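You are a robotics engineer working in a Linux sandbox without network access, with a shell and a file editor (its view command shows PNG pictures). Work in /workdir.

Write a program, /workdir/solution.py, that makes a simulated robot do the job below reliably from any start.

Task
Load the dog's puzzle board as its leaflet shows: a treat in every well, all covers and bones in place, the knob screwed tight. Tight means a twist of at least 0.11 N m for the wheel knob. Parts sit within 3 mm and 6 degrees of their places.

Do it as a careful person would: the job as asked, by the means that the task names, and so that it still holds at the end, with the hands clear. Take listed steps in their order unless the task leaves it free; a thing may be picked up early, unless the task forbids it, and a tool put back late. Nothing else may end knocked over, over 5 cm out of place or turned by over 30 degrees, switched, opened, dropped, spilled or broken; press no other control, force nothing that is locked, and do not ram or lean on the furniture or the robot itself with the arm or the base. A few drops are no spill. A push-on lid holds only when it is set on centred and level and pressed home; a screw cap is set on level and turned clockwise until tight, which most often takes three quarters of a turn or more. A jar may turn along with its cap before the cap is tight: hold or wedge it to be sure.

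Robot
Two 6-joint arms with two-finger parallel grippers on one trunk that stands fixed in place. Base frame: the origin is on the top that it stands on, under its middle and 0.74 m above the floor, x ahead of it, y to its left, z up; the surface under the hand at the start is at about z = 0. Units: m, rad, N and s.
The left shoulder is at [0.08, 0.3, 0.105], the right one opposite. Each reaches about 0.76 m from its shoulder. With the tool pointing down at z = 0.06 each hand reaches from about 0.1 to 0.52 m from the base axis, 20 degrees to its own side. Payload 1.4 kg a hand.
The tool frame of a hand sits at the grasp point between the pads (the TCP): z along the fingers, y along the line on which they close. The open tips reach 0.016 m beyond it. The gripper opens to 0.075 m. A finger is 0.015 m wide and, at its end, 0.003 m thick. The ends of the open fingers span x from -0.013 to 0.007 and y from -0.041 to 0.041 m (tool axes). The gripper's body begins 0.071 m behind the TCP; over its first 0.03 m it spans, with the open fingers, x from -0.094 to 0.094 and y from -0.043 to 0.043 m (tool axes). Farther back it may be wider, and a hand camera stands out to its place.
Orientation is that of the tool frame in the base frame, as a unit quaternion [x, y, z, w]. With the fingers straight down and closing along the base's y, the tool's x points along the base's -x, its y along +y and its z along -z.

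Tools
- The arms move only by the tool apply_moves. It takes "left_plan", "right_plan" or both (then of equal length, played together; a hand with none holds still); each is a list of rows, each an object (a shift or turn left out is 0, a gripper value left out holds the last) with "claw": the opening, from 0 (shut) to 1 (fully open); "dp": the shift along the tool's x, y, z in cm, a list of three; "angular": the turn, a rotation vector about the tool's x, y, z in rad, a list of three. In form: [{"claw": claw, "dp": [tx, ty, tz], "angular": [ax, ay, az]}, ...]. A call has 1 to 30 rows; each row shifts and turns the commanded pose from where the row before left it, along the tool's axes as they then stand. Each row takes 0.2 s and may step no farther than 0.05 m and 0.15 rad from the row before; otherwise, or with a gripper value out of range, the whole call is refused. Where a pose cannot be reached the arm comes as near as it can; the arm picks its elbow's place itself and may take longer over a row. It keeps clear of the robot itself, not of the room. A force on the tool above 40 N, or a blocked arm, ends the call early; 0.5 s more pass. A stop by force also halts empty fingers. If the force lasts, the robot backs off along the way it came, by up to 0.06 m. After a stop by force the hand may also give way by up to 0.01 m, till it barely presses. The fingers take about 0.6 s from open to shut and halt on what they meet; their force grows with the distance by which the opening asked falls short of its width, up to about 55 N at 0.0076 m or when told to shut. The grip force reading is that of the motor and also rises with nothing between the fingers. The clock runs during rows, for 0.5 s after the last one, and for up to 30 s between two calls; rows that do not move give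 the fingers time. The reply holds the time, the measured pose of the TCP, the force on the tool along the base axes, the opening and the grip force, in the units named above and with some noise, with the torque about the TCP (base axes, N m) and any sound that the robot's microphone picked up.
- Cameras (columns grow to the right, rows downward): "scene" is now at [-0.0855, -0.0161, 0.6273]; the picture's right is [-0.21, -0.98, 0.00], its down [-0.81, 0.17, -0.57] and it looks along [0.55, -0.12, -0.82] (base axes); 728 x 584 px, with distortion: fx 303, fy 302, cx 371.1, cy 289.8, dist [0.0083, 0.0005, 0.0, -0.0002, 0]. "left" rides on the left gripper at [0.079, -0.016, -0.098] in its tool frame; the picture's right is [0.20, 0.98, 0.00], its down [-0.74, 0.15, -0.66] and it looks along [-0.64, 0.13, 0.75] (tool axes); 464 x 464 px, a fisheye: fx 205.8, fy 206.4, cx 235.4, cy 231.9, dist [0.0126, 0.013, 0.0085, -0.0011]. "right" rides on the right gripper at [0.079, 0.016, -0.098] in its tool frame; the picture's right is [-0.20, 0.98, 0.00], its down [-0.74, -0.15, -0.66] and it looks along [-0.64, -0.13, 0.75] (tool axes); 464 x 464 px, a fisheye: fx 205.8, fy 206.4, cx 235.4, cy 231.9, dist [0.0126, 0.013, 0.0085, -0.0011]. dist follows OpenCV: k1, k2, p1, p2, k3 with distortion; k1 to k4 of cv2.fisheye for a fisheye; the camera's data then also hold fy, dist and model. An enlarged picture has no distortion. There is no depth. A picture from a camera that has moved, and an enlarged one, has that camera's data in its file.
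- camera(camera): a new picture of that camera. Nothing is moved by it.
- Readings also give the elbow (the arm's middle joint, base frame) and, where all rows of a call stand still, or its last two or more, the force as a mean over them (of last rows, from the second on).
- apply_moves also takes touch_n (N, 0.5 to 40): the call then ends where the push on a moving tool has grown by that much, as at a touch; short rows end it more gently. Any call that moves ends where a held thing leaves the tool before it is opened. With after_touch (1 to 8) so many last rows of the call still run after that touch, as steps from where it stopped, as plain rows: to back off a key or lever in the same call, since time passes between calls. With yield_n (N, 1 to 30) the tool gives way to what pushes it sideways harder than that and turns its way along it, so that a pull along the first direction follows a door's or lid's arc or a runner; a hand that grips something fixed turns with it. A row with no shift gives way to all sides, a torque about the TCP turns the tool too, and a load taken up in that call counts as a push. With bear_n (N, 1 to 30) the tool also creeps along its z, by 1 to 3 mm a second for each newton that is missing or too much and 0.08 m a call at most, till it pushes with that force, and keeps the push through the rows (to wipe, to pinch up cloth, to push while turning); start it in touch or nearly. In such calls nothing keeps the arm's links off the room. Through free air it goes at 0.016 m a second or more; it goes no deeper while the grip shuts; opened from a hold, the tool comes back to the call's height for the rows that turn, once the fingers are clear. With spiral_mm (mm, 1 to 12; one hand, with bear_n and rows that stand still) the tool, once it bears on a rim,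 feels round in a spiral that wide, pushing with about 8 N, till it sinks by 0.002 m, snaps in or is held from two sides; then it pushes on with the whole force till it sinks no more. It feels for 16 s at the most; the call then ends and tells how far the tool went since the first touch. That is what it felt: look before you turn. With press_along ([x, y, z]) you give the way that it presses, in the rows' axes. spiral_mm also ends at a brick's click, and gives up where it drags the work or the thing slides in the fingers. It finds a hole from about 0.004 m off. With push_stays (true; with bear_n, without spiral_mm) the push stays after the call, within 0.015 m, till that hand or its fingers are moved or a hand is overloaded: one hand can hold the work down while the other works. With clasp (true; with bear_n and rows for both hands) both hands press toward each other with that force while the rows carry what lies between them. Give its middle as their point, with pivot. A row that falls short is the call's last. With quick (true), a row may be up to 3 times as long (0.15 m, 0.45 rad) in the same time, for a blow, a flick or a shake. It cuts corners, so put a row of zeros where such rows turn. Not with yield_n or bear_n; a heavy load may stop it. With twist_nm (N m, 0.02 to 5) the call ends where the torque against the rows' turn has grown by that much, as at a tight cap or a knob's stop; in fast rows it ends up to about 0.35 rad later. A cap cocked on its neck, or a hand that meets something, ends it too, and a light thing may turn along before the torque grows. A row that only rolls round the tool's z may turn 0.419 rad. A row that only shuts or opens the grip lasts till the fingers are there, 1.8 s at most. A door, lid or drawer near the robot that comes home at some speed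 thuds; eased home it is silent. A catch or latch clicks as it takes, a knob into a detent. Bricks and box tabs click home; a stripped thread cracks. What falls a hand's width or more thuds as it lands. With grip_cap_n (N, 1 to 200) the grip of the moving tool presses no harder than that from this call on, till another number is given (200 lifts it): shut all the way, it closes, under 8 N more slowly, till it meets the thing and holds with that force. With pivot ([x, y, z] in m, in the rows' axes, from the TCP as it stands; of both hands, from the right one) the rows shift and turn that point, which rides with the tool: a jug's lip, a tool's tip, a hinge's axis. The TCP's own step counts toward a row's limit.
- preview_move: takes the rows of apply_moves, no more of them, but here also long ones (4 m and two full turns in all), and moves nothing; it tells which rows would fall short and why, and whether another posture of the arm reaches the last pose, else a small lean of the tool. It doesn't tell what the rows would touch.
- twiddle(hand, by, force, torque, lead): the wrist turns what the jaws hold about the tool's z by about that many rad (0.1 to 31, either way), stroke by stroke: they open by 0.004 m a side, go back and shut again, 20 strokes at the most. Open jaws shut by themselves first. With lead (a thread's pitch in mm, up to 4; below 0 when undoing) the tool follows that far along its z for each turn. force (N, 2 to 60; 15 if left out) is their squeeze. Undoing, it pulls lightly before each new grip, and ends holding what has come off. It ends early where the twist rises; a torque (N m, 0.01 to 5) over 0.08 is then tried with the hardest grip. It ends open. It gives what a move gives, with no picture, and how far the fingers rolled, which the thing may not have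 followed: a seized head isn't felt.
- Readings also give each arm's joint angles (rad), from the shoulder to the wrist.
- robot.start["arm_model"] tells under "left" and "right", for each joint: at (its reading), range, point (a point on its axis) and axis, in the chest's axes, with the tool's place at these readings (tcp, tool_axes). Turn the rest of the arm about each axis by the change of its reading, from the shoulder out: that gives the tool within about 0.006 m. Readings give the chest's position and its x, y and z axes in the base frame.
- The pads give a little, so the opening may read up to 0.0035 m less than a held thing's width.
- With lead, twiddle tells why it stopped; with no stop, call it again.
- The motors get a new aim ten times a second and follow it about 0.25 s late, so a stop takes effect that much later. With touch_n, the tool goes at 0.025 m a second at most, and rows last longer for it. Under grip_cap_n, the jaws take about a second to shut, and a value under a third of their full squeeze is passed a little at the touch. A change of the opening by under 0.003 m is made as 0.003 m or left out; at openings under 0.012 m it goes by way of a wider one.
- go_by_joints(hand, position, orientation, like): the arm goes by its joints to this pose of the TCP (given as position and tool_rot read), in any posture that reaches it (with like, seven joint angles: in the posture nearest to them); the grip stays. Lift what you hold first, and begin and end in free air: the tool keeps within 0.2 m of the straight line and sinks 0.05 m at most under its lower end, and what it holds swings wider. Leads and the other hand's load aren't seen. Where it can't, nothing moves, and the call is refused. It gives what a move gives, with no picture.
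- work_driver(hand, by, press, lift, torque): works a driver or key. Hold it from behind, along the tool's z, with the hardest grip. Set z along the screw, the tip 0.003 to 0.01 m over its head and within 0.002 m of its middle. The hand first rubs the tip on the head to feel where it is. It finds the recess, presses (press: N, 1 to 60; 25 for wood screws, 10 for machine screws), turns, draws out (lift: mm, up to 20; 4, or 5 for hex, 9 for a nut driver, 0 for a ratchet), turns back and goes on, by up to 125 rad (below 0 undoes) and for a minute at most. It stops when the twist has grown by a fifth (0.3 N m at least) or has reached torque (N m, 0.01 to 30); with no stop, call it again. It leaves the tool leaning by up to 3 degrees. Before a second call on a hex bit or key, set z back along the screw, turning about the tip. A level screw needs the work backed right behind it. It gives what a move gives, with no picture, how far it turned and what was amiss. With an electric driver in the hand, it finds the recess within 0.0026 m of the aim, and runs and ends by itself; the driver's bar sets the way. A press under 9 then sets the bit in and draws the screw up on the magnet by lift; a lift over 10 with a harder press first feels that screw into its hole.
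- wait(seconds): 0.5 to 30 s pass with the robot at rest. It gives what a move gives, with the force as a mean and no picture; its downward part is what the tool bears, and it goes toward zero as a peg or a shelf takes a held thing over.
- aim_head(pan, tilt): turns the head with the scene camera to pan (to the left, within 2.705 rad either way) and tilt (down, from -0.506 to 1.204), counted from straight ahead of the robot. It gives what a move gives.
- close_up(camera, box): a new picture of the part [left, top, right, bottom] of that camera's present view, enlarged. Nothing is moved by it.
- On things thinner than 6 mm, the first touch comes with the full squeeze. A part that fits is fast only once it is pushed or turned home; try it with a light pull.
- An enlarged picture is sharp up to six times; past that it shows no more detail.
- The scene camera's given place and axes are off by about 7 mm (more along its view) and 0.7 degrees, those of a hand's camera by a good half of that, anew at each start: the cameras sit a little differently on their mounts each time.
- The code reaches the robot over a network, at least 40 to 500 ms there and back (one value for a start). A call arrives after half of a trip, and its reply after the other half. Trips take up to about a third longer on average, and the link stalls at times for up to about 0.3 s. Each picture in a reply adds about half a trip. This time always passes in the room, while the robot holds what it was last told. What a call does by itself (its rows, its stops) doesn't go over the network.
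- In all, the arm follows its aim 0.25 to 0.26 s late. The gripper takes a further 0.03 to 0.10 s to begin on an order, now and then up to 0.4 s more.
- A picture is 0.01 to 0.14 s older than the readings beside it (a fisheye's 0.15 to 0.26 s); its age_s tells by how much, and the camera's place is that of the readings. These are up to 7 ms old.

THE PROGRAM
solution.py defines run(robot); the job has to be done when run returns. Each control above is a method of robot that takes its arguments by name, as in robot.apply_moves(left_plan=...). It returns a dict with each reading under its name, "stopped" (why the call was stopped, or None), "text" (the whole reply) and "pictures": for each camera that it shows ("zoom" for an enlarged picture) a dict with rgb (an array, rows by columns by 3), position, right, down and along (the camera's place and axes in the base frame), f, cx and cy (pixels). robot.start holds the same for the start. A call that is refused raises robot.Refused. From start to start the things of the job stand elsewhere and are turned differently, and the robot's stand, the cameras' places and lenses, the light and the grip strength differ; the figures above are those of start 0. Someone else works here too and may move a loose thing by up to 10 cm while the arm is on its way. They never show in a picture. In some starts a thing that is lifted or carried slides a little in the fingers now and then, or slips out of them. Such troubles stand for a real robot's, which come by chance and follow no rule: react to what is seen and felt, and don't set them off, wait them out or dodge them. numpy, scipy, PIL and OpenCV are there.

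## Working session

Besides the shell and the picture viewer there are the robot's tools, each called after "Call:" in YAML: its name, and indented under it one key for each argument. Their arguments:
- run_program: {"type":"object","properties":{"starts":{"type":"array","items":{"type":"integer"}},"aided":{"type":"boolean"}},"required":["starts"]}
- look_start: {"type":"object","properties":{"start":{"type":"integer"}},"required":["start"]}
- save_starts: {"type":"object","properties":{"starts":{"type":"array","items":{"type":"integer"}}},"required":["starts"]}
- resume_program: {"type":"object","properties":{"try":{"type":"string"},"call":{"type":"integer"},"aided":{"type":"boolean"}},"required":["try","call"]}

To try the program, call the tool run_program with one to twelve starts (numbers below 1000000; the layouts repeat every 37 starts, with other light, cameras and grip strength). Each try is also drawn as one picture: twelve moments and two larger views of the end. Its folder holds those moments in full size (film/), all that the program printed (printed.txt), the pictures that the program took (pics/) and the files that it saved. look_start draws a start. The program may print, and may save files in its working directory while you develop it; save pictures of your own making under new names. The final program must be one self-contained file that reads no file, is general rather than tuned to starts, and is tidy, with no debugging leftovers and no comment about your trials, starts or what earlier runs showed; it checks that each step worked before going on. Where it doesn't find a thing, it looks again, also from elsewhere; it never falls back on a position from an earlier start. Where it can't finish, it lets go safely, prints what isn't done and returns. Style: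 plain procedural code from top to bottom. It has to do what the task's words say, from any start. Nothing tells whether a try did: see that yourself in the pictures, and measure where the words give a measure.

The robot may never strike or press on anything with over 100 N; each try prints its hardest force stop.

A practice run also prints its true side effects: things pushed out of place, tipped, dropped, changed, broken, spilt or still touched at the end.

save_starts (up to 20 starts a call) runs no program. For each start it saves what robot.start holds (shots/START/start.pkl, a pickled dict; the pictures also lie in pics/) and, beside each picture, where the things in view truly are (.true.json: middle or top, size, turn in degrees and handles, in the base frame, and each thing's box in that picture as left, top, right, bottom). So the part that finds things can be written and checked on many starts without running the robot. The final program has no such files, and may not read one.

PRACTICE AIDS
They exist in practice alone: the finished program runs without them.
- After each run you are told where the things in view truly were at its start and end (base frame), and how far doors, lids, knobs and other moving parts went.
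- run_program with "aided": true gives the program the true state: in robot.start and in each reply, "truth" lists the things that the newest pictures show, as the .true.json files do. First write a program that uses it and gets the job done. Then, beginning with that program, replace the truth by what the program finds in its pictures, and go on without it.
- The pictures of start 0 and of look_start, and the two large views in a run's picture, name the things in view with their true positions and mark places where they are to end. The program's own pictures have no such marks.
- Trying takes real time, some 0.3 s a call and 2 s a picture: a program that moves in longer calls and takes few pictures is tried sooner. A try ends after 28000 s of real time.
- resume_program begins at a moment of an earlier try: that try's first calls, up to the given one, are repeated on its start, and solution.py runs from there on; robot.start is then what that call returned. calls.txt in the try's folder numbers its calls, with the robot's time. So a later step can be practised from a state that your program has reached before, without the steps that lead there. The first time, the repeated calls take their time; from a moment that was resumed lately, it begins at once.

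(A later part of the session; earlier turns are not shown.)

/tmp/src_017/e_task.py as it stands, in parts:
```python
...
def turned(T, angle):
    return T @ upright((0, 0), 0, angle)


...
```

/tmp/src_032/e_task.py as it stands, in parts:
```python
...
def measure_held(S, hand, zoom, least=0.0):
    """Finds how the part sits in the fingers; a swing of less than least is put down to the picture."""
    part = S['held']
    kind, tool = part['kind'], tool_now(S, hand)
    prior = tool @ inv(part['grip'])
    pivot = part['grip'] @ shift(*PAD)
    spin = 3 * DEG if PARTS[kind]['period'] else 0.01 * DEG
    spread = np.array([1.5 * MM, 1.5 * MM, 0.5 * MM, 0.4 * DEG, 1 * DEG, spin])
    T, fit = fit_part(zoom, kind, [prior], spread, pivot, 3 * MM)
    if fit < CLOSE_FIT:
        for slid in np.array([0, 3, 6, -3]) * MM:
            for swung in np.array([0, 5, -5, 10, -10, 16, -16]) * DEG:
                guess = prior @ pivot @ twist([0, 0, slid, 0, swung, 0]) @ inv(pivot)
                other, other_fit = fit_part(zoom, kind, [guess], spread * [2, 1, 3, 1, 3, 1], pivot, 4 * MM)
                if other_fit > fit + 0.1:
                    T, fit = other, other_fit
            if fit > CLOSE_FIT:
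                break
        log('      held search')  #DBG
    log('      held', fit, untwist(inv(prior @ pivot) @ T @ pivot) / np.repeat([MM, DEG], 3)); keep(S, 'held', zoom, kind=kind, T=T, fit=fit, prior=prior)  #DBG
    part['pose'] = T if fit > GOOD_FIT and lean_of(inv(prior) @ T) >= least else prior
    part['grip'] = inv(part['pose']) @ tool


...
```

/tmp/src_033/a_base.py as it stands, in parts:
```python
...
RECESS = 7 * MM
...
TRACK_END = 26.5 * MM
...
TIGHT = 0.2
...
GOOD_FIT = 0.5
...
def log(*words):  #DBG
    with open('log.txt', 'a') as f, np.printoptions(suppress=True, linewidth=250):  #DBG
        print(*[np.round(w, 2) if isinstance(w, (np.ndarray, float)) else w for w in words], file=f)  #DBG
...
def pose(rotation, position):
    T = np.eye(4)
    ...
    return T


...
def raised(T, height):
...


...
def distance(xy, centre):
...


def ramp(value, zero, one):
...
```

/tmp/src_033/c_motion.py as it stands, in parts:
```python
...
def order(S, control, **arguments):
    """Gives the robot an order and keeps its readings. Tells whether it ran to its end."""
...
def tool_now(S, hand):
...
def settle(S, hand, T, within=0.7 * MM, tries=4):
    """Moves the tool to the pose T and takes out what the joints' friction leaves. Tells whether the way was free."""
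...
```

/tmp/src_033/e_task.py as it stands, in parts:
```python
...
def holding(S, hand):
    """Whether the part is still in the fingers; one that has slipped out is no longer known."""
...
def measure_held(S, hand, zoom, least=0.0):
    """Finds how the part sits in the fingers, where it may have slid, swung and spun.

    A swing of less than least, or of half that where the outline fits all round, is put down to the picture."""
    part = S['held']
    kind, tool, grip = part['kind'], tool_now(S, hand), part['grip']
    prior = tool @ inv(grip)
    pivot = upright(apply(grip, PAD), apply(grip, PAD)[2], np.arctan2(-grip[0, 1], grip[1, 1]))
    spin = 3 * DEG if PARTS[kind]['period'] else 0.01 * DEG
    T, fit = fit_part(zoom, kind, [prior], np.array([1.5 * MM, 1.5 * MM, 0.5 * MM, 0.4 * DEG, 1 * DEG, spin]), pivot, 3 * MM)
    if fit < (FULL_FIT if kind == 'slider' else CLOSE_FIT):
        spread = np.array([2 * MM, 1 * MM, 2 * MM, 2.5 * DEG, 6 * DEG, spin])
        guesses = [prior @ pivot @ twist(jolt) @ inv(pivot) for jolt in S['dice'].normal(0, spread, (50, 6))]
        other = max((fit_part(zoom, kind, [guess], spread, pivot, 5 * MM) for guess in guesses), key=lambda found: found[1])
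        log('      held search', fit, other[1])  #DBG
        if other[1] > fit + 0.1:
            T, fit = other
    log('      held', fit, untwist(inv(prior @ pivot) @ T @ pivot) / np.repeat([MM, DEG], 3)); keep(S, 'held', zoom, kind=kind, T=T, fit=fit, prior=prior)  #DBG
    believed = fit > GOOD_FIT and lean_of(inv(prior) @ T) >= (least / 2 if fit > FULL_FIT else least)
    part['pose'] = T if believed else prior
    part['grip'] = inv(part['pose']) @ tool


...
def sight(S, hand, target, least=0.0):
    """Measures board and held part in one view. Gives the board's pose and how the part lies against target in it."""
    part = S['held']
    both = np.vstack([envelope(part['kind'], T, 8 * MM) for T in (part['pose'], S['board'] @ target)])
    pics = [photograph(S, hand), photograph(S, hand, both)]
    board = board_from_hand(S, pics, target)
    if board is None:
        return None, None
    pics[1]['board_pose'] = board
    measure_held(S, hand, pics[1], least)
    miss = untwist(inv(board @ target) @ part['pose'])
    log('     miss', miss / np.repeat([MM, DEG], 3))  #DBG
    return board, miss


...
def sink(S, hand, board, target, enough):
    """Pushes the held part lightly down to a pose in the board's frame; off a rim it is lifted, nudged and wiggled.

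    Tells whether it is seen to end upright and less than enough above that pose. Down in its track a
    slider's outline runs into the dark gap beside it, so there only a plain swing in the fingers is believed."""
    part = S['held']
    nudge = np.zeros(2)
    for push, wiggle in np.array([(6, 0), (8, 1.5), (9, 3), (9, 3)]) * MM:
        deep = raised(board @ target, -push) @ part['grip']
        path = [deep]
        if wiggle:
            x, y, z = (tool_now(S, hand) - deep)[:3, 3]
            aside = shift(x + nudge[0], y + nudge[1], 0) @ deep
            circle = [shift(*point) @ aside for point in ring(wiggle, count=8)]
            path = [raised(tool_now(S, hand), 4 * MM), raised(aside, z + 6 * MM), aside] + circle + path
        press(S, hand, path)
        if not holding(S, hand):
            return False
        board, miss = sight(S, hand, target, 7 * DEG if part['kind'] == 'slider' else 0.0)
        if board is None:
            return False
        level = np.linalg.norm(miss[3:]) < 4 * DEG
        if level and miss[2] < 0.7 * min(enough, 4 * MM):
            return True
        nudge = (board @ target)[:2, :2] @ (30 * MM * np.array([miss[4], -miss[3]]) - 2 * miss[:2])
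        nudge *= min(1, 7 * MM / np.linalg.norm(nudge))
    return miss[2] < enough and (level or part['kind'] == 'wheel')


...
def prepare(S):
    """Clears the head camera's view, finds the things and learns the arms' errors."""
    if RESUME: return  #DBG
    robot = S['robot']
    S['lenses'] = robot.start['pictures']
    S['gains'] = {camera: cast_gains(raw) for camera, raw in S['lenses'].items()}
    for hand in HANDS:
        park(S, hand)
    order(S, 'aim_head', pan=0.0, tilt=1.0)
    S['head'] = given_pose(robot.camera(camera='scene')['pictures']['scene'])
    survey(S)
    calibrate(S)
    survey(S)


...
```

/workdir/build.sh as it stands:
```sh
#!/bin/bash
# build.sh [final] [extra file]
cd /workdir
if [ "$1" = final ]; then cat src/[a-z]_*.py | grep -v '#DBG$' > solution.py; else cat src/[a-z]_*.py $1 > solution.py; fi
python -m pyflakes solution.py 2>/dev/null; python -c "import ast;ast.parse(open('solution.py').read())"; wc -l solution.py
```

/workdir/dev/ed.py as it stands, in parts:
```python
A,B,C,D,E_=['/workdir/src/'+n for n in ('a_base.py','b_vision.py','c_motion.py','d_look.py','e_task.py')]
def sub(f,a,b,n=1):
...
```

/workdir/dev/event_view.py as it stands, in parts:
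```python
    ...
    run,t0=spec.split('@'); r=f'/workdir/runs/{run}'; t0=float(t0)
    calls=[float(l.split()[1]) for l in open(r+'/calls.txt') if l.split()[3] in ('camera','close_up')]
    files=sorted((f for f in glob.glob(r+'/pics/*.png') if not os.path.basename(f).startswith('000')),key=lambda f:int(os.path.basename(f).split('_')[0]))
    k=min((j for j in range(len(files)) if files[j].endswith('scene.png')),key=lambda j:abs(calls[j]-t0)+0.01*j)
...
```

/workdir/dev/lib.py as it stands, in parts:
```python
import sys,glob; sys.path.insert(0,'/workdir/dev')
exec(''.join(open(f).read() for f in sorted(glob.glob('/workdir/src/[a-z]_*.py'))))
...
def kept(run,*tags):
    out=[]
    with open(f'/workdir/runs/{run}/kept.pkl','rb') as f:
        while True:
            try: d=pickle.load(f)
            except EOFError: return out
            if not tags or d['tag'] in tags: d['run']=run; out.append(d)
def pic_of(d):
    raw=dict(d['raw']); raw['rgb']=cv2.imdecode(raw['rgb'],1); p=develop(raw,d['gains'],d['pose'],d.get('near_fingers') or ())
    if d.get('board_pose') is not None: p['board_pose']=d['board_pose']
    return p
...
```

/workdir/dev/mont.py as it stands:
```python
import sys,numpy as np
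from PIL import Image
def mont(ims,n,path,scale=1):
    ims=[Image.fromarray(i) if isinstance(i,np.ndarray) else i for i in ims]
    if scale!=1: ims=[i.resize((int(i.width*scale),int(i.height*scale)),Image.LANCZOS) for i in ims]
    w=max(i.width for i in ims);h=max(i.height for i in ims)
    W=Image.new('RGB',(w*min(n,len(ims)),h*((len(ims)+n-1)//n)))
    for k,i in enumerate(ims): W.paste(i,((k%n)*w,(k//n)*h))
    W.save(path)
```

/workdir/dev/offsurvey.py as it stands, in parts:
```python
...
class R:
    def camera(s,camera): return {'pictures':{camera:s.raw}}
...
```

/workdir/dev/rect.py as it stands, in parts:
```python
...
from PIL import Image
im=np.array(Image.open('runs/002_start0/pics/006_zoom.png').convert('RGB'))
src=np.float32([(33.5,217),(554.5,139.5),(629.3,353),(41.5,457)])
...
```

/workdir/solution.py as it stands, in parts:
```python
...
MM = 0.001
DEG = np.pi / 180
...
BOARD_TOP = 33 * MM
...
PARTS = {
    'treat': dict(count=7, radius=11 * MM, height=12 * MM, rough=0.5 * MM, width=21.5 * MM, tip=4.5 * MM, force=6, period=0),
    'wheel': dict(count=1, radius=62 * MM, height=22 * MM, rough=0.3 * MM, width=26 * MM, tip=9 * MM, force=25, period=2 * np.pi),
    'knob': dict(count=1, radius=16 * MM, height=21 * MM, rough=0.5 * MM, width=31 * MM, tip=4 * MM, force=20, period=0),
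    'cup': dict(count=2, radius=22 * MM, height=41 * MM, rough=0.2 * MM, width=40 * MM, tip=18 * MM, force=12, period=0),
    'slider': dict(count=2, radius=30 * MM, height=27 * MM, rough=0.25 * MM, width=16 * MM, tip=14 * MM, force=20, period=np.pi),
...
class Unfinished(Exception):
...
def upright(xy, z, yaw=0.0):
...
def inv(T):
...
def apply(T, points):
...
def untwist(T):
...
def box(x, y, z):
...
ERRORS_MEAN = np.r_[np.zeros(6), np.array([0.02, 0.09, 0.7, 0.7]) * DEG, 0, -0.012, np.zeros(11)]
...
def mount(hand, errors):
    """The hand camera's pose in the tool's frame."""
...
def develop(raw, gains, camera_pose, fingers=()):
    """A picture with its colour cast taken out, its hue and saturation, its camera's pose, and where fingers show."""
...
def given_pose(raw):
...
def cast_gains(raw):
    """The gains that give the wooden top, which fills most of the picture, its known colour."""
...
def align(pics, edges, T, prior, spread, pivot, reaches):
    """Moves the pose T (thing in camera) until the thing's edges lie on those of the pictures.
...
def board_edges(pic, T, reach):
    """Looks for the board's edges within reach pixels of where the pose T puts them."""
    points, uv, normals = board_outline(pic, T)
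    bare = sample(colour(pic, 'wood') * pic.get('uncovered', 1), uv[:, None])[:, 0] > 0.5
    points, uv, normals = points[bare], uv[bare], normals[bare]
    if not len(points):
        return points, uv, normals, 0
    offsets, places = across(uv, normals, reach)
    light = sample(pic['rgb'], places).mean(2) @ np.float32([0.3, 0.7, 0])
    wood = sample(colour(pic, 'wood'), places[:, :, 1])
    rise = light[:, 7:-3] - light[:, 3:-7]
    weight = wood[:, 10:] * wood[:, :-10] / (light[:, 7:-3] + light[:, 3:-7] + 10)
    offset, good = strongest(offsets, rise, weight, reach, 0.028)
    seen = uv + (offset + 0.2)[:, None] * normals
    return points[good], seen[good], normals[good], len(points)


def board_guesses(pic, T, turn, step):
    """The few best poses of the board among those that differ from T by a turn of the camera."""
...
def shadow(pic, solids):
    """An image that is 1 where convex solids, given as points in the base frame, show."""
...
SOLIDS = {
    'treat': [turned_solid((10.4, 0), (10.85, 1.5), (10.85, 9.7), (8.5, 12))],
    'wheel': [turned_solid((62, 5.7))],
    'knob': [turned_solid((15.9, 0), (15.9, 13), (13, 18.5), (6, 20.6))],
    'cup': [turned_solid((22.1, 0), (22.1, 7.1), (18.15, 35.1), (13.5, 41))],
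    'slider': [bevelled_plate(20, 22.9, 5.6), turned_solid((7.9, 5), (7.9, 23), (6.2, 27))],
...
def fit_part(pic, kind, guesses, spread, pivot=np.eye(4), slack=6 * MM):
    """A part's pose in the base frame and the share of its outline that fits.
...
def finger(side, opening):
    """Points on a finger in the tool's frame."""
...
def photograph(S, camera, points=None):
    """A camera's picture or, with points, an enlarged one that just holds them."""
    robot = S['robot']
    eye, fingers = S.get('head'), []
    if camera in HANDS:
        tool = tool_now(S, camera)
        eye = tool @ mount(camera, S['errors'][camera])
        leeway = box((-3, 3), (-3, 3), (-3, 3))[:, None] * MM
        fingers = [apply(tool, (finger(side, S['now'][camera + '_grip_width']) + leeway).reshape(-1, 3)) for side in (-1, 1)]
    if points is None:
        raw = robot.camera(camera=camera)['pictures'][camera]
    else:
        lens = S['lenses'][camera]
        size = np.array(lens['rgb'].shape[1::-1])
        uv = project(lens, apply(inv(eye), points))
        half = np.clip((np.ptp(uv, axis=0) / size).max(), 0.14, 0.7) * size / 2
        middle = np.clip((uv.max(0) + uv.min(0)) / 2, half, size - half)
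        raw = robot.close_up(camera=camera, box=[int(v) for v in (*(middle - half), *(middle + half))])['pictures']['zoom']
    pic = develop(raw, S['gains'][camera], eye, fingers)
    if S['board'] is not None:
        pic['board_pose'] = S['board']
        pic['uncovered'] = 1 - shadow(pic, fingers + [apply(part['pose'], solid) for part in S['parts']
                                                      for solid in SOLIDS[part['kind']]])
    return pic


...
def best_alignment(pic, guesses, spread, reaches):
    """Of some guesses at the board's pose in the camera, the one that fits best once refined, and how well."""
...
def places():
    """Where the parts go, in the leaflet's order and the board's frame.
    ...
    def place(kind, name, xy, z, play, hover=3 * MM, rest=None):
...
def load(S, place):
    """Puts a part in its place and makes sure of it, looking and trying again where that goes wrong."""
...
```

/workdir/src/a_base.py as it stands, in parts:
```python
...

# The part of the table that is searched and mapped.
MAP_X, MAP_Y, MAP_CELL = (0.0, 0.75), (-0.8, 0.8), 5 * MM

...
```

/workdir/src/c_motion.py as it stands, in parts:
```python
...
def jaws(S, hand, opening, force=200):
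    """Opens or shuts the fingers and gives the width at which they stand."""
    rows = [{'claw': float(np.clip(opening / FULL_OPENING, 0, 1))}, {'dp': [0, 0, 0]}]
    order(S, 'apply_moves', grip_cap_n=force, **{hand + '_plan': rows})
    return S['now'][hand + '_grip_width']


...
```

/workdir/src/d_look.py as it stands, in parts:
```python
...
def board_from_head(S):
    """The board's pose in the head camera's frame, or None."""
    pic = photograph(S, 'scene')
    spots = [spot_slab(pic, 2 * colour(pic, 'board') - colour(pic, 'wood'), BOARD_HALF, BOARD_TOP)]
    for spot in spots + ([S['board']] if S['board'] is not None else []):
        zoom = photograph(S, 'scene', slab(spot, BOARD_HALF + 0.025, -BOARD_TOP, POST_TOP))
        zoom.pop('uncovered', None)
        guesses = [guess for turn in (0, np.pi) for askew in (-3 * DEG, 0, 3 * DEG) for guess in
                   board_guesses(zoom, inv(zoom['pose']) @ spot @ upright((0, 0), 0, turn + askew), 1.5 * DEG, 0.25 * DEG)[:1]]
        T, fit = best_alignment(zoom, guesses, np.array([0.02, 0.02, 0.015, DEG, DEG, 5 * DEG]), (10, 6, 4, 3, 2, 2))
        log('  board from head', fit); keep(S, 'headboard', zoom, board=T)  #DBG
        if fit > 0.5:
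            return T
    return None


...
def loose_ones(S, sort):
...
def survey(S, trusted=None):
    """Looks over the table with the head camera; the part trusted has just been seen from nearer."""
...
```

```bash
cd /workdir && ./build.sh >/dev/null && cp solution.py /tmp/dbg_033.py && cp dev/final_033.py solution.py && head -30 dev/lib.py && cat > dev/replay_check.py <<'EOF'
import sys,glob,os,json,cv2,numpy as np
sys.path.insert(0,'/workdir/dev')
import final_033 as F
from final_033 import *
def raw_of(f):
    d=json.load(open(f[:-4]+'.json')); d['rgb']=cv2.imread(f)[...,::-1]; return d
def run_case(run,t0,board,name,covered):
    r=f'/workdir/runs/{run}'
    calls=[float(l.split()[1]) for l in open(r+'/calls.txt') if l.split()[3] in ('camera','close_up')]
    files=sorted((f for f in glob.glob(r+'/pics/*.png') if not os.path.basename(f).startswith('000')),key=lambda f:int(os.path.basename(f).split('_')[0]))
    k=min((j for j in range(len(files)) if files[j].endswith(('left.png','right.png'))),key=lambda j:abs(calls[j]-t0))
    hand=files[k].split('_')[-1][:-4]
    z=k-1 if files[k-1].endswith('zoom.png') and calls[k]-calls[k-1]<1.5 else k+1
    gains=cast_gains(raw_of(f'{r}/pics/000_{hand}.png'))
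    wide,zoom=raw_of(files[k]),raw_of(files[z])
    B=upright(board[:2],BOARD_TOP,board[2]*DEG); eye=given_pose(wide)
    P=places(); place=next(p for p in P if p['name']==name)
    parts=[dict(kind=p['kind'],place=p,pose=B@p['rest']) for p in P[:covered]]
    def dev(raw,eye):
        tool=eye@inv(mount(hand,ERRORS_MEAN)); leeway = box((-3, 3), (-3, 3), (-3, 3))[:, None] * MM
        fingers=[apply(tool,(finger(s,PARTS[place['kind']]['width']+6*MM)+leeway).reshape(-1,3)) for s in (-1,1)]
        pic=develop(raw,gains,eye,fingers); pic['board_pose']=B
        pic['uncovered']=1-shadow(pic,fingers+[apply(p['pose'],s) for p in parts for s in SOLIDS[p['kind']]]); return pic
    for _ in range(2):
        pic=dev(wide,eye)
        T,fit=best_alignment(pic,board_guesses(pic,inv(eye)@B,10*DEG,DEG),np.repeat([0.03,5*DEG],3),(14,10,7,5,3,2,2))
        eye=B@inv(T)
    pics=[dev(wide,eye),dev(zoom,eye)]
    spread = np.array([0.01, 0.01, 1.5 * MM, 0.3 * DEG, 0.3 * DEG, 3 * DEG]); prior=inv(eye)@B
    T,fitting,wanted=align(pics,board_edges,prior,prior,spread,place['rest'],(3,2,2))
    b=eye@T; pics[1]['board_pose']=b
    sp=np.array([5*MM,5*MM,.3*MM,.3*DEG,.3*DEG,10*DEG])
    Tp,f=fit_part(pics[1],place['kind'],[b@place['rest']],sp,slack=4*MM)
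    print(run,t0,hand,'gains',gains.round(2),'wide',round(fit,2),'board',fitting,wanted,'part',round(f,2),(untwist(inv(b@place['rest'])@Tp)/np.repeat([MM,DEG],3)).round(1))
run_case('033_start29',1026,(0.349,0.045,-91),'bone 2',14)
run_case('033_start29',1043,(0.349,0.045,-91),'bone 2',14)
run_case('033_start29',1045,(0.349,0.045,-91),'bone 2',14)
run_case('033_start24',1046,(0.309,0.093,-88),'bone 1',13)
run_case('033_start24',464,(0.309,0.093,-88),'wheel',7)
run_case('033_start23',1099,(0.385,0.148,-94),'bone 2',14)
run_case('033_start23',1108,(0.385,0.148,-94),'bone 2',14)
EOF
python dev/replay_check.py
```

```text
import sys,glob; sys.path.insert(0,'/workdir/dev')
exec(''.join(open(f).read() for f in sorted(glob.glob('/workdir/src/[a-z]_*.py'))))
from mont import mont
np.set_printoptions(linewidth=220,suppress=True,precision=2)
def log(*w): pass
def keep(*a,**k): pass
def kept(run,*tags):
    out=[]
    with open(f'/workdir/runs/{run}/kept.pkl','rb') as f:
        while True:
            try: d=pickle.load(f)
            except EOFError: return out
            if not tags or d['tag'] in tags: d['run']=run; out.append(d)
def pic_of(d):
    raw=dict(d['raw']); raw['rgb']=cv2.imdecode(raw['rgb'],1); p=develop(raw,d['gains'],d['pose'],d.get('near_fingers') or ())
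    if d.get('board_pose') is not None: p['board_pose']=d['board_pose']
    return p
def dots(im,uv,c):
    for u in uv: cv2.circle(im,tuple(int(round(x)) for x in u),0,c,1)
def draw(pic,kind,P,reach=3,text=''):
    im=np.clip(pic['rgb'],0,255).astype(np.uint8).copy(); T=inv(pic['pose'])@P
    _,uv,n=part_outline(pic,kind,T); pts,seen,n,w=part_edges(pic,kind,T,reach)
    dots(im,uv,(0,255,255)); dots(im,seen,(255,255,0)); cv2.putText(im,text,(5,20),0,.6,(255,255,255),2)
    return im
def drawb(pic,T,text=''):
    im=np.clip(pic['rgb'],0,255).astype(np.uint8).copy()
    if T is not None: dots(im,board_outline(pic,T)[1],(0,255,255)); dots(im,board_edges(pic,T,2)[1],(255,0,0))
    cv2.putText(im,text,(5,20),0,.6,(255,255,255),2); return im
import zlib
def state(run,n): return pickle.loads(zlib.decompress(open(f'/workdir/runs/{run}/states/{n}','rb').read()))
033_start29 1026 right gains [1.   0.95 0.93] wide 0.61 board 134 149 part 0.96 [-0.8  2.   0.9  0.1 -0.2  0.2]
033_start29 1043 right gains [1.   0.95 0.93] wide 0.79 board 164 177 part 0.94 [-0.8  2.2  0.8  0.  -0.3  0.1]
033_start29 1045 right gains [1.   0.95 0.93] wide 0.65 board 139 151 part 0.92 [-0.8  1.8  0.9  0.2 -0.2  0.1]
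033_start24 1046 left gains [1.   1.04 1.05] wide 0.9 board 209 241 part 0.36 [ 0.1  0.   0.6 -0.   0.1  0.1]
033_start24 464 left gains [1.   1.04 1.05] wide 0.67 board 148 157 part 1.0 [-0.6  0.6  0.2 -0.1 -0.1  1.2]
033_start23 1099 left gains [1.   1.   0.98] wide 0.9 board 204 229 part 0.69 [-1.3  1.9  0.5  0.1  0.  -0.1]
033_start23 1108 left gains [1.   1.   0.98] wide 0.85 board 169 204 part 0.46 [-2.8 -0.9  1.1 -0.1 -0.1 -1.3]
```

```bash
cd /workdir && awk '$2>1040 && $2<1203{printf "%s %s; ", $2,$4}' runs/033_start23/calls.txt | sed 's/apply_moves/mv/g; s/close_up/zoom/g; s/camera/cam/g'; cat > dev/span_view.py <<'EOF'
import sys,glob,os,cv2,numpy as np
run,a,b=sys.argv[1],float(sys.argv[2]),float(sys.argv[3]); r=f'/workdir/runs/{run}'
calls=[float(l.split()[1]) for l in open(r+'/calls.txt') if l.split()[3] in ('camera','close_up')]
files=sorted((f for f in glob.glob(r+'/pics/*.png') if not os.path.basename(f).startswith('000')),key=lambda f:int(os.path.basename(f).split('_')[0]))
tiles=[]
for f,t in zip(files,calls):
    if a<=t<=b:
        im=cv2.resize(cv2.imread(f),(270,270),interpolation=cv2.INTER_AREA); cv2.putText(im,f'{t:.0f}s',(5,20),0,0.6,(255,255,255),2); tiles.append(im)
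while len(tiles)%7: tiles.append(tiles[0]*0)
cv2.imwrite('/workdir/pics/span.png',np.vstack([np.hstack(tiles[i:i+7]) for i in range(0,len(tiles),7)]))
EOF
python dev/span_view.py 033_start23 1078 1196
```

```text
1042.5 mv; 1047.0 mv; 1047.1 cam; 1047.3 zoom; 1049.2 mv; 1049.3 zoom; 1050.9 mv; 1052.9 mv; 1055.1 mv; 1059.6 mv; 1059.7 cam; 1059.9 zoom; 1063.8 mv; 1065.0 mv; 1066.2 mv; 1067.4 mv; 1067.5 cam; 1067.8 zoom; 1069.2 mv; 1070.4 mv; 1071.6 mv; 1071.9 cam; 1072.1 zoom; 1073.5 mv; 1074.8 mv; 1076.0 mv; 1077.3 mv; 1077.4 cam; 1077.6 zoom; 1080.4 mv; 1081.7 mv; 1081.8 cam; 1082.0 zoom; 1083.4 mv; 1085.6 mv; 1085.7 zoom; 1085.9 cam; 1092.3 mv; 1098.7 mv; 1098.8 zoom; 1099.1 cam; 1101.6 mv; 1101.8 zoom; 1103.3 mv; 1104.6 mv; 1106.6 mv; 1108.4 mv; 1108.5 cam; 1108.7 zoom; 1113.0 mv; 1114.3 mv; 1115.5 mv; 1116.7 mv; 1123.2 mv; 1123.3 cam; 1123.7 zoom; 1124.5 cam; 1124.9 zoom; 1129.0 zoom; 1135.8 mv; 1135.9 zoom; 1136.1 cam; 1138.2 mv; 1138.3 zoom; 1139.9 mv; 1141.1 mv; 1142.4 mv; 1144.6 mv; 1156.8 mv; 1163.4 mv; 1163.5 zoom; 1163.7 cam; 1166.0 mv; 1166.1 zoom; 1167.7 mv; 1169.7 mv; 1172.0 mv; 1172.1 cam; 1172.3 zoom; 1174.3 mv; 1175.5 mv; 1176.7 mv; 1178.0 mv; 1178.1 cam; 1178.3 zoom; 1179.7 mv; 1179.8 cam; 1180.0 zoom; 1182.6 mv; 1183.8 mv; 1183.9 cam; 1184.1 zoom; 1187.2 mv; 1189.4 mv; 1189.5 zoom; 1189.7 cam; 1196.7 mv; 1196.8 cam; 1197.2 zoom; 1197.9 cam; 1198.4 zoom; 1198.7 zoom; 1199.0 cam; 1199.3 zoom; 1200.0 cam; 1200.5 zoom; 1200.8 zoom; 1201.0 zoom; 1201.3 zoom; 1201.6 zoom; 1201.8 zoom; 1202.1 zoom; 1202.4 zoom; 
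```

View /workdir/pics/span.png

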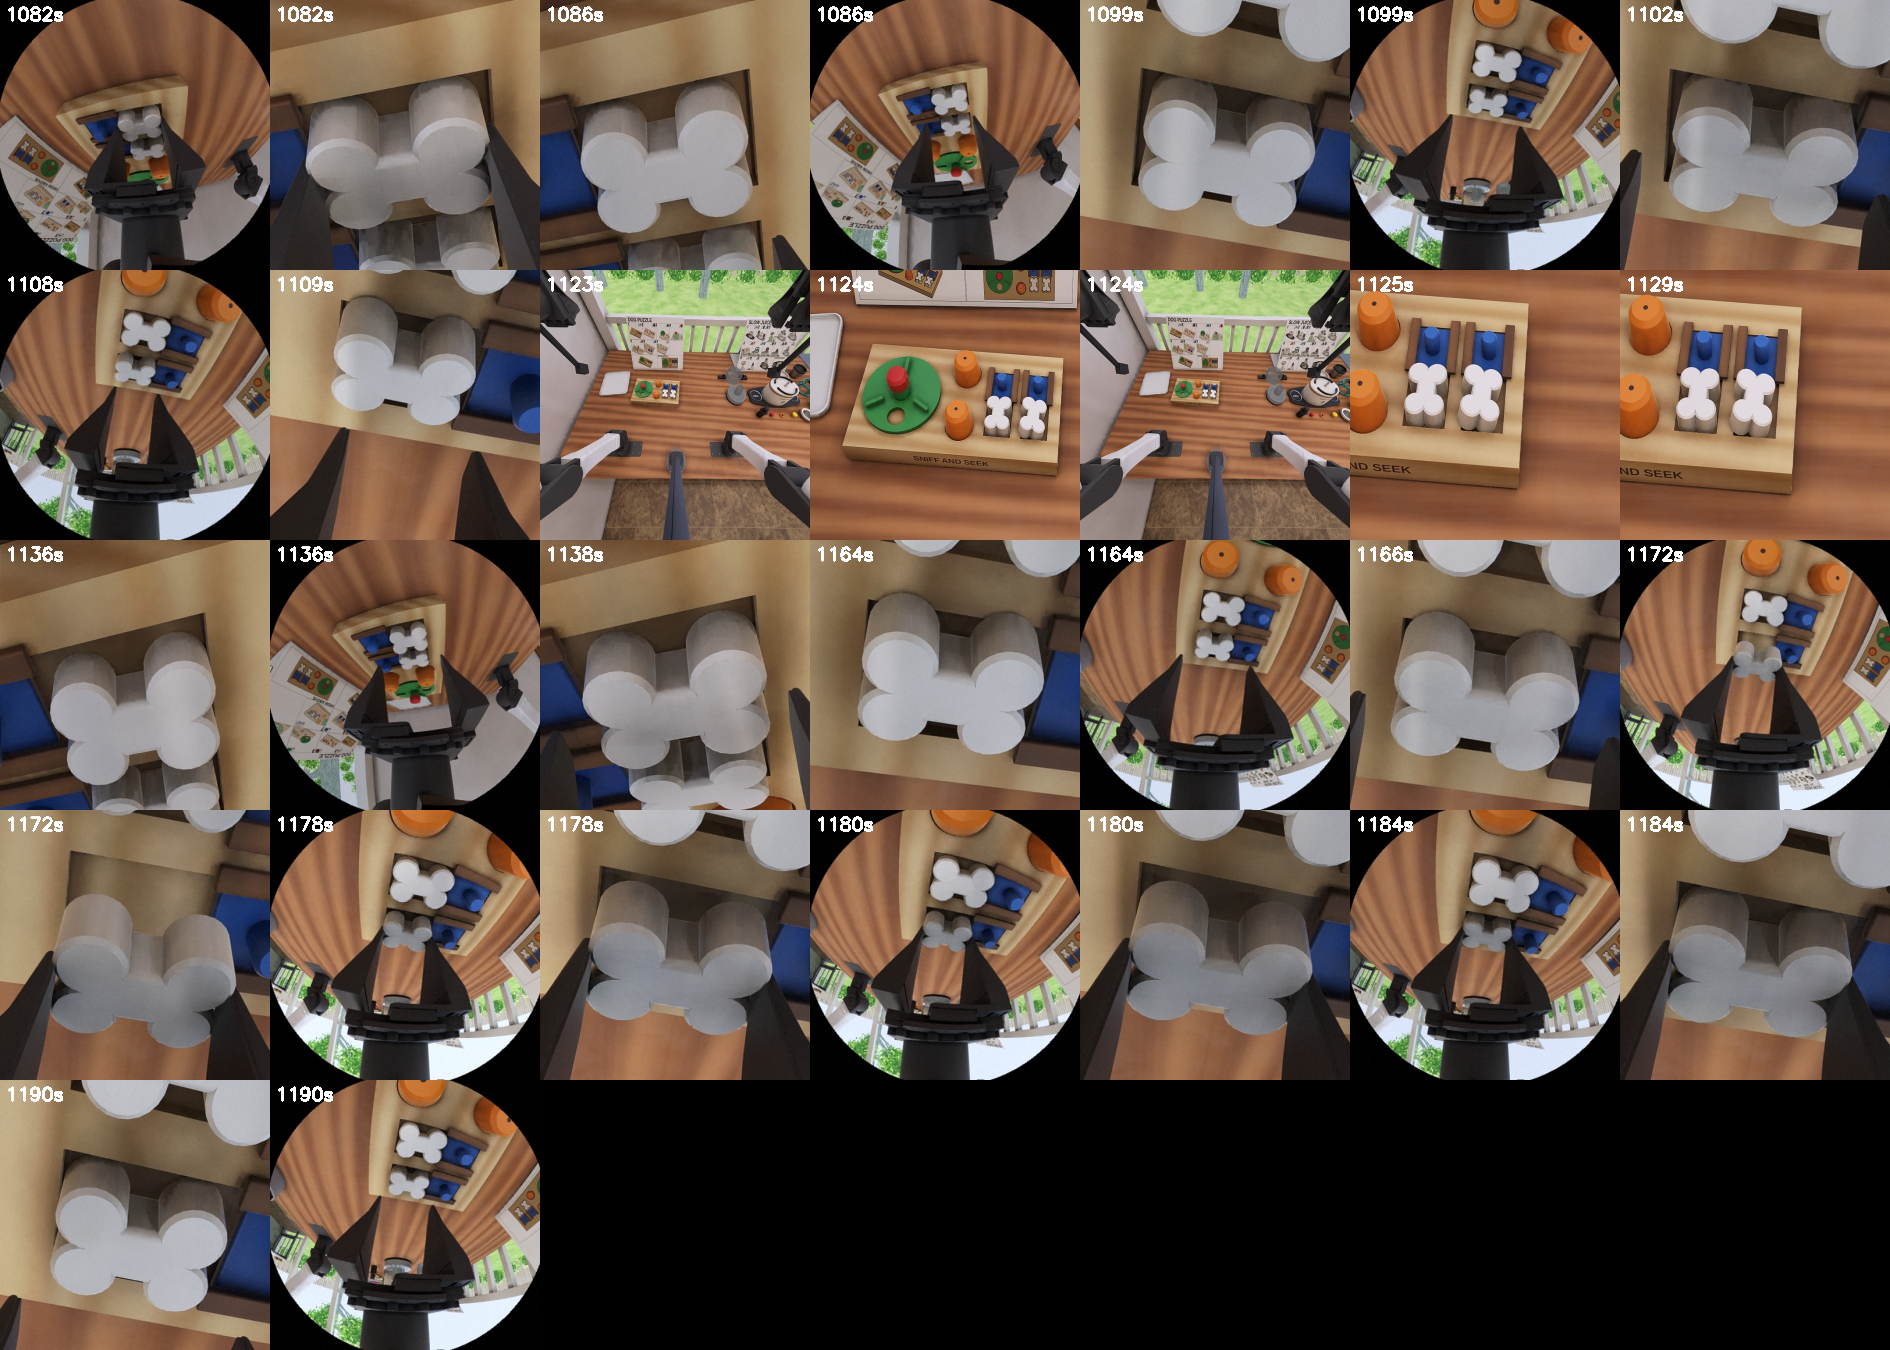

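```bash
cd /workdir && grep -B8 -A8 "STOPPED.*871.3" runs/034_start62/log.txt | cut -c1-200; echo; grep -B3 -A14 "STOPPED.*405.7" runs/034_start23/log.txt | cut -c1-150; grep -n "holding(" src/e_task.py | wc -l; grep -h "LOST" runs/0[23]*/log.txt | awk '{print $2,$3}' | tr '\n' ';'
```

```text
     check right slider 1 1.0 [0. 0. 0. 0. 0. 0.] vs [-8.3, -0.4, 0.3, -1.2]
slider 2 time 858.1 call 527
  plan slider right 2.7 tilt 23.0 turn -90.0 from [ 572.33 -436.7     3.79] via False
    travel right risk 0.0 height 0.06 in 0.5
      miss [-0.7  -0.12  1.21] [-0.04 -0.51  0.69 -0.34 -0.04 -0.08]
    spot slider right [ 574.33 -437.7 ] 0.0 fit 0.98 vs [-9.1, 0.8, 0.8, -0.4]
    near look 0.93 [-0.62 -0.23  0.31] vs [-9.7, 0.6, 1.1, -0.3]
      settle [-0.35 -0.03 -0.1 ] [-0.05 -0.26  0.21]
   STOPPED apply_moves 871.3 stopped in row 2 (right hand): the held thing left the tool; the commanded pose is now the measured one
    gripped 0.0 13.1
   NO GRIP slider
slider 2 time 875.2 call 536
  plan slider right 3.27 tilt 23.0 turn -60.0 from [ 574.91 -438.22    0.84] via False
    travel right risk 0.0 height 0.06 in 0.0
      miss [-0.8   1.09 -1.1 ] [ 0.17 -0.58  1.32 -0.69  0.25 -0.05]
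    spot slider right [ 576.91 -439.22] 0.0 fit 0.97 vs [-8.5, -1.2, 0.8, 0.4]
    near look 0.93 [-0.78  0.55  0.23] vs [-9.2, -0.6, 1.0, 0.4]

      settle [-0.47  0.15  0.28] [ 0.18  0.27 -0.15]
    gripped 26.4 22.2
    travel right risk 0.0 height 0.09 in 0.0
   STOPPED apply_moves 405.7 stopped in row 4 (right hand): the held thing left the tool; the commanded pose is now the measured one
      miss [ 200.69 -317.37   40.41] [-66.04 -12.    10.86   2.25   0.31 117.83]
   LOST wheel 0.0 [ 426.1  -208.07   70.64]
wheel time 405.7 call 291
  board from head 0.97
  survey board vs [9.4, 3.6, 0.0, 0.8] tray [465. 480.] 96.0
    spot wheel scene [ 427.8 -235.8] 0.0 fit 0.99 vs [12.7, 4.6, 0.7, -0.1]
    spot knob scene [164.  20.] 0.0 fit 0.93 vs [10.5, 1.9, 0.5, 0.0]
    spot knob on its side scene [164.  20.] 0.0 fit 0.65 vs [8.2, 1.9, -1.4, -27.0]
    spot knob on its head scene [164.  20.] 0.0 fit 0.9 vs [9.0, 1.8, -3.0, 0.0]
    spot cup scene [217.8 240.6] 0.0 fit 1.0 vs [10.1, 3.6, -1.9, 0.0]
    spot cup scene [528.  203.2] 0.0 fit 0.91 vs [9.8, 5.2, 0.2, 0.0]
    spot slider scene [498. -92.] 0.0 fit 0.97 vs [9.9, 4.5, 1.9, 0.9]
    spot slider scene [375. -68.] 0.0 fit 1.0 vs [9.4, 4.1, 2.7, 0.7]
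    spot bone scene [ 207.2 -153.2] 0.0 fit 1.0 vs [11.9, 2.3, 0.4, 0.1]
14
wheel 0.0;cup 0.01;wheel 0.0;wheel 0.0;
```

```bash
cd /workdir && awk 'length>120{print FILENAME":"FNR":"$0}' src/*.py | grep -v '#DBG$'; grep -n "^\s*#" dev/final_033.py | grep -v -- "# ----" | wc -l; grep -n -i "trial\|run 0\|start [0-9]\|earlier\|tuned\|debug" dev/final_033.py
```

```text
src/a_base.py:53:    'treat': dict(count=7, radius=11 * MM, height=12 * MM, rough=0.5 * MM, width=21.5 * MM, tip=4.5 * MM, force=6, period=0),
src/a_base.py:54:    'wheel': dict(count=1, radius=62 * MM, height=22 * MM, rough=0.3 * MM, width=26 * MM, tip=9 * MM, force=25, period=2 * np.pi),
src/a_base.py:55:    'knob': dict(count=1, radius=16 * MM, height=21 * MM, rough=0.5 * MM, width=31 * MM, tip=4 * MM, force=20, period=0),
src/a_base.py:56:    'cup': dict(count=2, radius=22 * MM, height=41 * MM, rough=0.2 * MM, width=40 * MM, tip=18 * MM, force=12, period=0),
src/a_base.py:57:    'slider': dict(count=2, radius=30 * MM, height=27 * MM, rough=0.25 * MM, width=16 * MM, tip=14 * MM, force=20, period=np.pi),
src/a_base.py:58:    'bone': dict(count=2, radius=28 * MM, height=22 * MM, rough=0.25 * MM, width=50 * MM, tip=11.5 * MM, force=20, period=np.pi),
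src/b_vision.py:118:    wood = (rgb[:, 0] > 70) & (ratios[:, 0] > 0.5) & (ratios[:, 0] < 0.8) & (ratios[:, 1] > 0.28) & (ratios[:, 1] < 0.63)
src/b_vision.py:373:        PARTS[kind] = dict(PARTS[sort_of(kind)], radius=distance(points, (0, 0)).max(), height=np.ptp(points[:, 2]), lie=lie,
src/b_vision.py:374:                           rough=0.5 * MM, width=width * MM, tip=-points[:, 2].min() - 6 * MM, period=0 if tip == 180 else 2 * np.pi)
src/b_vision.py:448:        weight = ramp(sat[:, 10:] - sat[:, :-10], 0.02, 0.1) * ramp(sat[:, :-10], 0.5, 0.4) * ramp(sat[:, 10:], 0.3, 0.42)
src/b_vision.py:565:    free = (shadow(pic, [aside + solid for solid in neighbours for aside in ring(2 * MM, count=4)]) == 0) & ~pic['finger']
src/c_motion.py:78:            (FOOT[hand] - [0.032, 0, 0.105], FOOT[hand] - [0, 0, 0.038] - 0.068 * outward, 0.107), (shoulder, elbow, 0.036),
src/c_motion.py:79:            (other - [0.032, 0, 0.105], other - [0.068, 0, 0.038], 0.107), (other + [0.02, 0, 0], other + [-0.13, 0, 0.22], 0.036)]
src/c_motion.py:107:        cost[able] += np.where((depth > 0.06) | (gap < 8 * MM * caution), np.inf, depth / (6 * MM) + 3 * ramp(gap, 0.03, 0))
src/c_motion.py:260:            swept = spread_out(np.array([true_tool(hand, S['errors'][hand], q, np.full(4, 1.0)) for q in postures]), points)
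src/c_motion.py:289:        follow(S, hand, through(hand, [start, lifted(S, hand, start, 0.14), np.r_[start[0], RAISED[1:]], RAISED, PARKED]))
src/d_look.py:11:        fingers = [apply(tool, (finger(side, S['now'][camera + '_grip_width']) + leeway).reshape(-1, 3)) for side in (-1, 1)]
src/d_look.py:20:        raw = robot.close_up(camera=camera, box=[int(v) for v in (*(middle - half), *(middle + half))])['pictures']['zoom']
src/d_look.py:61:                   board_guesses(zoom, inv(zoom['pose']) @ spot @ upright((0, 0), 0, turn + askew), 1.5 * DEG, 0.25 * DEG)[:1]]
src/d_look.py:97:    known = [part['kind'] for part in loose_ones(S, sort) if distance(xy, part['pose'][:2, 3]) < 2 * PARTS[sort]['radius']]
src/d_look.py:210:                      for yaw, (x, y, z, tilt, side) in zip(dice.uniform(-np.pi, np.pi, 4000), dice.uniform(-1, 1, (4000, 5)))])
src/d_look.py:240:            S['parts'] += [part for part in found if not any(is_same(part, other) for other in known)][:missing(S, sort)]
src/d_look.py:276:    spread = np.array([5 * MM, 5 * MM, 0.3 * MM, 0.3 * DEG, 0.3 * DEG, 10 * DEG if PARTS[kind]['period'] else 0.01 * DEG])
src/d_look.py:323:        errors = {hand: ERRORS_MEAN + ERRORS_SPREAD * x[3 + k * size:3 + (k + 1) * size] for k, hand in enumerate(hands)}
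src/e_task.py:27:    found += [place('slider', f'slider {k + 1}', (x, TRACK_MOUTH), -RECESS, 0.45 * MM, rest=upright((x, TRACK_END), -RECESS))
src/e_task.py:269:    T, fit = fit_part(zoom, kind, [prior], np.array([1.5 * MM, 1.5 * MM, 0.5 * MM, 0.4 * DEG, 1 * DEG, spin]), pivot, 3 * MM)
src/e_task.py:273:        other = max((fit_part(zoom, kind, [guess], spread, pivot, 5 * MM) for guess in guesses), key=lambda found: found[1])
src/e_task.py:476:    """The held knob's yaws in the board's frame, clockwise, on the longest stroke through yaw that the hand can make."""
src/e_task.py:524:            limit = np.median(idle) + TIGHT if passed < len(stroke) - 1 or felt > np.median(idle) + 0.5 * TIGHT else None
15
```

```bash
cd /workdir && python - <<'EOF'
import sys; sys.path.insert(0,'dev')
from ed import *
# whitespace-only wrapping
sub(B,"""height=np.ptp(points[:, 2]), lie=lie,
                           rough=0.5 * MM, width=width * MM, tip=-points[:, 2].min() - 6 * MM, period=0 if tip == 180 else 2 * np.pi)""",
"""height=np.ptp(points[:, 2]),
                           lie=lie, rough=0.5 * MM, width=width * MM, tip=-points[:, 2].min() - 6 * MM,
                           period=0 if tip == 180 else 2 * np.pi)""")
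sub(C,"""- 0.068 * outward, 0.107), (shoulder, elbow, 0.036),
            (other - [0.032, 0, 0.105], other - [0.068, 0, 0.038], 0.107), (other""","""- 0.068 * outward, 0.107),
            (shoulder, elbow, 0.036),
            (other - [0.032, 0, 0.105], other - [0.068, 0, 0.038], 0.107),
            (other""")
sub(C,"""np.inf, depth / (6 * MM) + 3 * ramp(gap, 0.03, 0))""","""np.inf,
                               depth / (6 * MM) + 3 * ramp(gap, 0.03, 0))""")
sub(D,"""leeway).reshape(-1, 3)) for side in (-1, 1)]""","""leeway).reshape(-1, 3))
                   for side in (-1, 1)]""")
sub(D,"""        guesses = [guess for turn in (0, np.pi) for askew in (-3 * DEG, 0, 3 * DEG) for guess in
                   board_guesses(zoom, inv(zoom['pose']) @ spot @ upright((0, 0), 0, turn + askew), 1.5 * DEG, 0.25 * DEG)[:1]]""",
"""        rough = [inv(zoom['pose']) @ turned(spot, turn + askew) for turn in (0, np.pi) for askew in (-3 * DEG, 0, 3 * DEG)]
        guesses = [guess for T in rough for guess in board_guesses(zoom, T, 1.5 * DEG, 0.25 * DEG)[:1]]""")
sub(D,"""    known = [part['kind'] for part in loose_ones(S, sort) if distance(xy""","""    known = [part['kind'] for part in loose_ones(S, sort)
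             if distance(xy""")
sub(D,"""zip(dice.uniform(-np.pi, np.pi, 4000), dice.uniform(-1, 1, (4000, 5)))])""","""zip(dice.uniform(-np.pi, np.pi, 4000),
                                                            dice.uniform(-1, 1, (4000, 5)))])""")
sub(E_,"""0.45 * MM, rest=upright((x, TRACK_END), -RECESS))
              for k, x""","""0.45 * MM,
                    rest=upright((x, TRACK_END), -RECESS)) for k, x""")
sub(E_,"""    T, fit = fit_part(zoom, kind, [prior], np.array([1.5 * MM, 1.5 * MM, 0.5 * MM, 0.4 * DEG, 1 * DEG, spin]), pivot, 3 * MM)
""","""    spread = np.array([1.5 * MM, 1.5 * MM, 0.5 * MM, 0.4 * DEG, 1 * DEG, spin])
    T, fit = fit_part(zoom, kind, [prior], spread, pivot, 3 * MM)
""")
sub(E_,"""        other = max((fit_part(zoom, kind, [guess], spread, pivot, 5 * MM) for guess in guesses), key=lambda found: found[1])""",
"""        other = max((fit_part(zoom, kind, [guess], spread, pivot, 5 * MM) for guess in guesses),
                    key=lambda found: found[1])""")
sub(E_,"""            limit = np.median(idle) + TIGHT if passed < len(stroke) - 1 or felt > np.median(idle) + 0.5 * TIGHT else None
""","""            stiff = passed < len(stroke) - 1 or felt > np.median(idle) + 0.5 * TIGHT
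            limit = np.median(idle) + TIGHT if stiff else None
""")

# 1. a part that is not seen in the fingers
sub(E_,'''"""Finds how the part sits in the fingers, where it may have slid, swung and spun.
''','''"""Finds how the part sits in the fingers, where it may have slid, swung and spun. Tells whether it is still held.
''')
sub(E_,'''is put down to the picture."""
    part = S['held']
    kind, tool, grip''','''is put down to the picture.
    Where the part isn't seen, the fingers get the time to shut that shows whether it has slipped out."""
    part = S['held']
    kind, tool, grip''')
sub(E_,"""    part['pose'] = T if believed else prior
    part['grip'] = inv(part['pose']) @ tool
""","""    part['grip'] = inv(T if believed else prior) @ tool
    if fit < GOOD_FIT:
        order(S, 'wait', seconds=1.0)
    return holding(S, hand)
""")
sub(E_,"""    measure_held(S, hand, pics[1], least)
""","""    if not measure_held(S, hand, pics[1], least):
        return None, None
""")
# 2. centre a bone
sub(E_,"""        if level and miss[2] < 0.7 * min(enough, 4 * MM):
            return True
""","""        if level and miss[2] < 0.7 * min(enough, 4 * MM):
            if part['kind'] == 'bone' and np.hypot(*miss[:2]) > 1.4 * MM:
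                log('     centre')  #DBG
                settle(S, hand, raised(board @ target, 1.5 * MM) @ part['grip'])
            return holding(S, hand)
""")
sub(E_,"""    Tells whether it is seen to end upright and less than enough above that pose. Down in its track a
    slider's outline runs into the dark gap beside it, so there only a plain swing in the fingers is believed.\"\"\"""",
"""    Tells whether it is seen to end upright and less than enough above that pose. Down in its track a
    slider's outline runs into the dark gap beside it, so there only a plain swing in the fingers is believed.
    A bone has play in its recess and is brought to the middle of it.\"\"\"""")
# 3. other head aims
sub(E_,"""    order(S, 'aim_head', pan=0.0, tilt=1.0)
    S['head'] = given_pose(robot.camera(camera='scene')['pictures']['scene'])
    survey(S)
""","""    for pan, tilt in HEAD_AIMS:
        order(S, 'aim_head', pan=pan, tilt=tilt)
        S['head'] = given_pose(robot.camera(camera='scene')['pictures']['scene'])
        if board_from_head(S) is not None:
            break
    survey(S)
""")
sub(A,"""# The part of the table that is searched and mapped.
""","""# The head's pan and tilt, tried in turn until the board is seen.
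HEAD_AIMS = ((0.0, 1.0), (0.0, 0.88), (0.2, 1.0), (-0.2, 1.0), (0.0, 1.15), (0.45, 0.9), (-0.45, 0.9))

# The part of the table that is searched and mapped.
""")
EOF
./build.sh && diff -r /tmp/src_033 src | grep -c '^>' ; python -c "import solution"; sed -n '/^def measure_held/,/^def let_go/p' src/e_task.py
```

```text
2291 solution.py
48
def measure_held(S, hand, zoom, least=0.0):
    """Finds how the part sits in the fingers, where it may have slid, swung and spun. Tells whether it is still held.

    A swing of less than least, or of half that where the outline fits all round, is put down to the picture.
    Where the part isn't seen, the fingers get the time to shut that shows whether it has slipped out."""
    part = S['held']
    kind, tool, grip = part['kind'], tool_now(S, hand), part['grip']
    prior = tool @ inv(grip)
    pivot = upright(apply(grip, PAD), apply(grip, PAD)[2], np.arctan2(-grip[0, 1], grip[1, 1]))
    spin = 3 * DEG if PARTS[kind]['period'] else 0.01 * DEG
    spread = np.array([1.5 * MM, 1.5 * MM, 0.5 * MM, 0.4 * DEG, 1 * DEG, spin])
    T, fit = fit_part(zoom, kind, [prior], spread, pivot, 3 * MM)
    if fit < (FULL_FIT if kind == 'slider' else CLOSE_FIT):
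        spread = np.array([2 * MM, 1 * MM, 2 * MM, 2.5 * DEG, 6 * DEG, spin])
        guesses = [prior @ pivot @ twist(jolt) @ inv(pivot) for jolt in S['dice'].normal(0, spread, (50, 6))]
        other = max((fit_part(zoom, kind, [guess], spread, pivot, 5 * MM) for guess in guesses),
                    key=lambda found: found[1])
        log('      held search', fit, other[1])  #DBG
        if other[1] > fit + 0.1:
            T, fit = other
    log('      held', fit, untwist(inv(prior @ pivot) @ T @ pivot) / np.repeat([MM, DEG], 3)); keep(S, 'held', zoom, kind=kind, T=T, fit=fit, prior=prior)  #DBG
    believed = fit > GOOD_FIT and lean_of(inv(prior) @ T) >= (least / 2 if fit > FULL_FIT else least)
    part['grip'] = inv(T if believed else prior) @ tool
    if fit < GOOD_FIT:
        order(S, 'wait', seconds=1.0)
    return holding(S, hand)


def let_go(S, hand, gap=3 * MM):
```

```bash
cd /workdir && cat > dev/exp10.py <<'EOF'

HEAD_AIMS = ((2.0, 0.6), (0.2, 1.0))
_measure_held = measure_held
def measure_held(S, hand, zoom, least=0.0):
    ok = _measure_held(S, hand, zoom, least)
    if ok and S['held']['kind'] in ('cup', 'bone'):
        before = tool_now(S, hand)
        order(S, 'wait', seconds=1.0)
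        log('      WAITED', (tool_now(S, hand) - before)[:3, 3] / MM, holding(S, hand))
    return ok
EOF
./build.sh dev/exp10.py
```

```text
2301 solution.py
```

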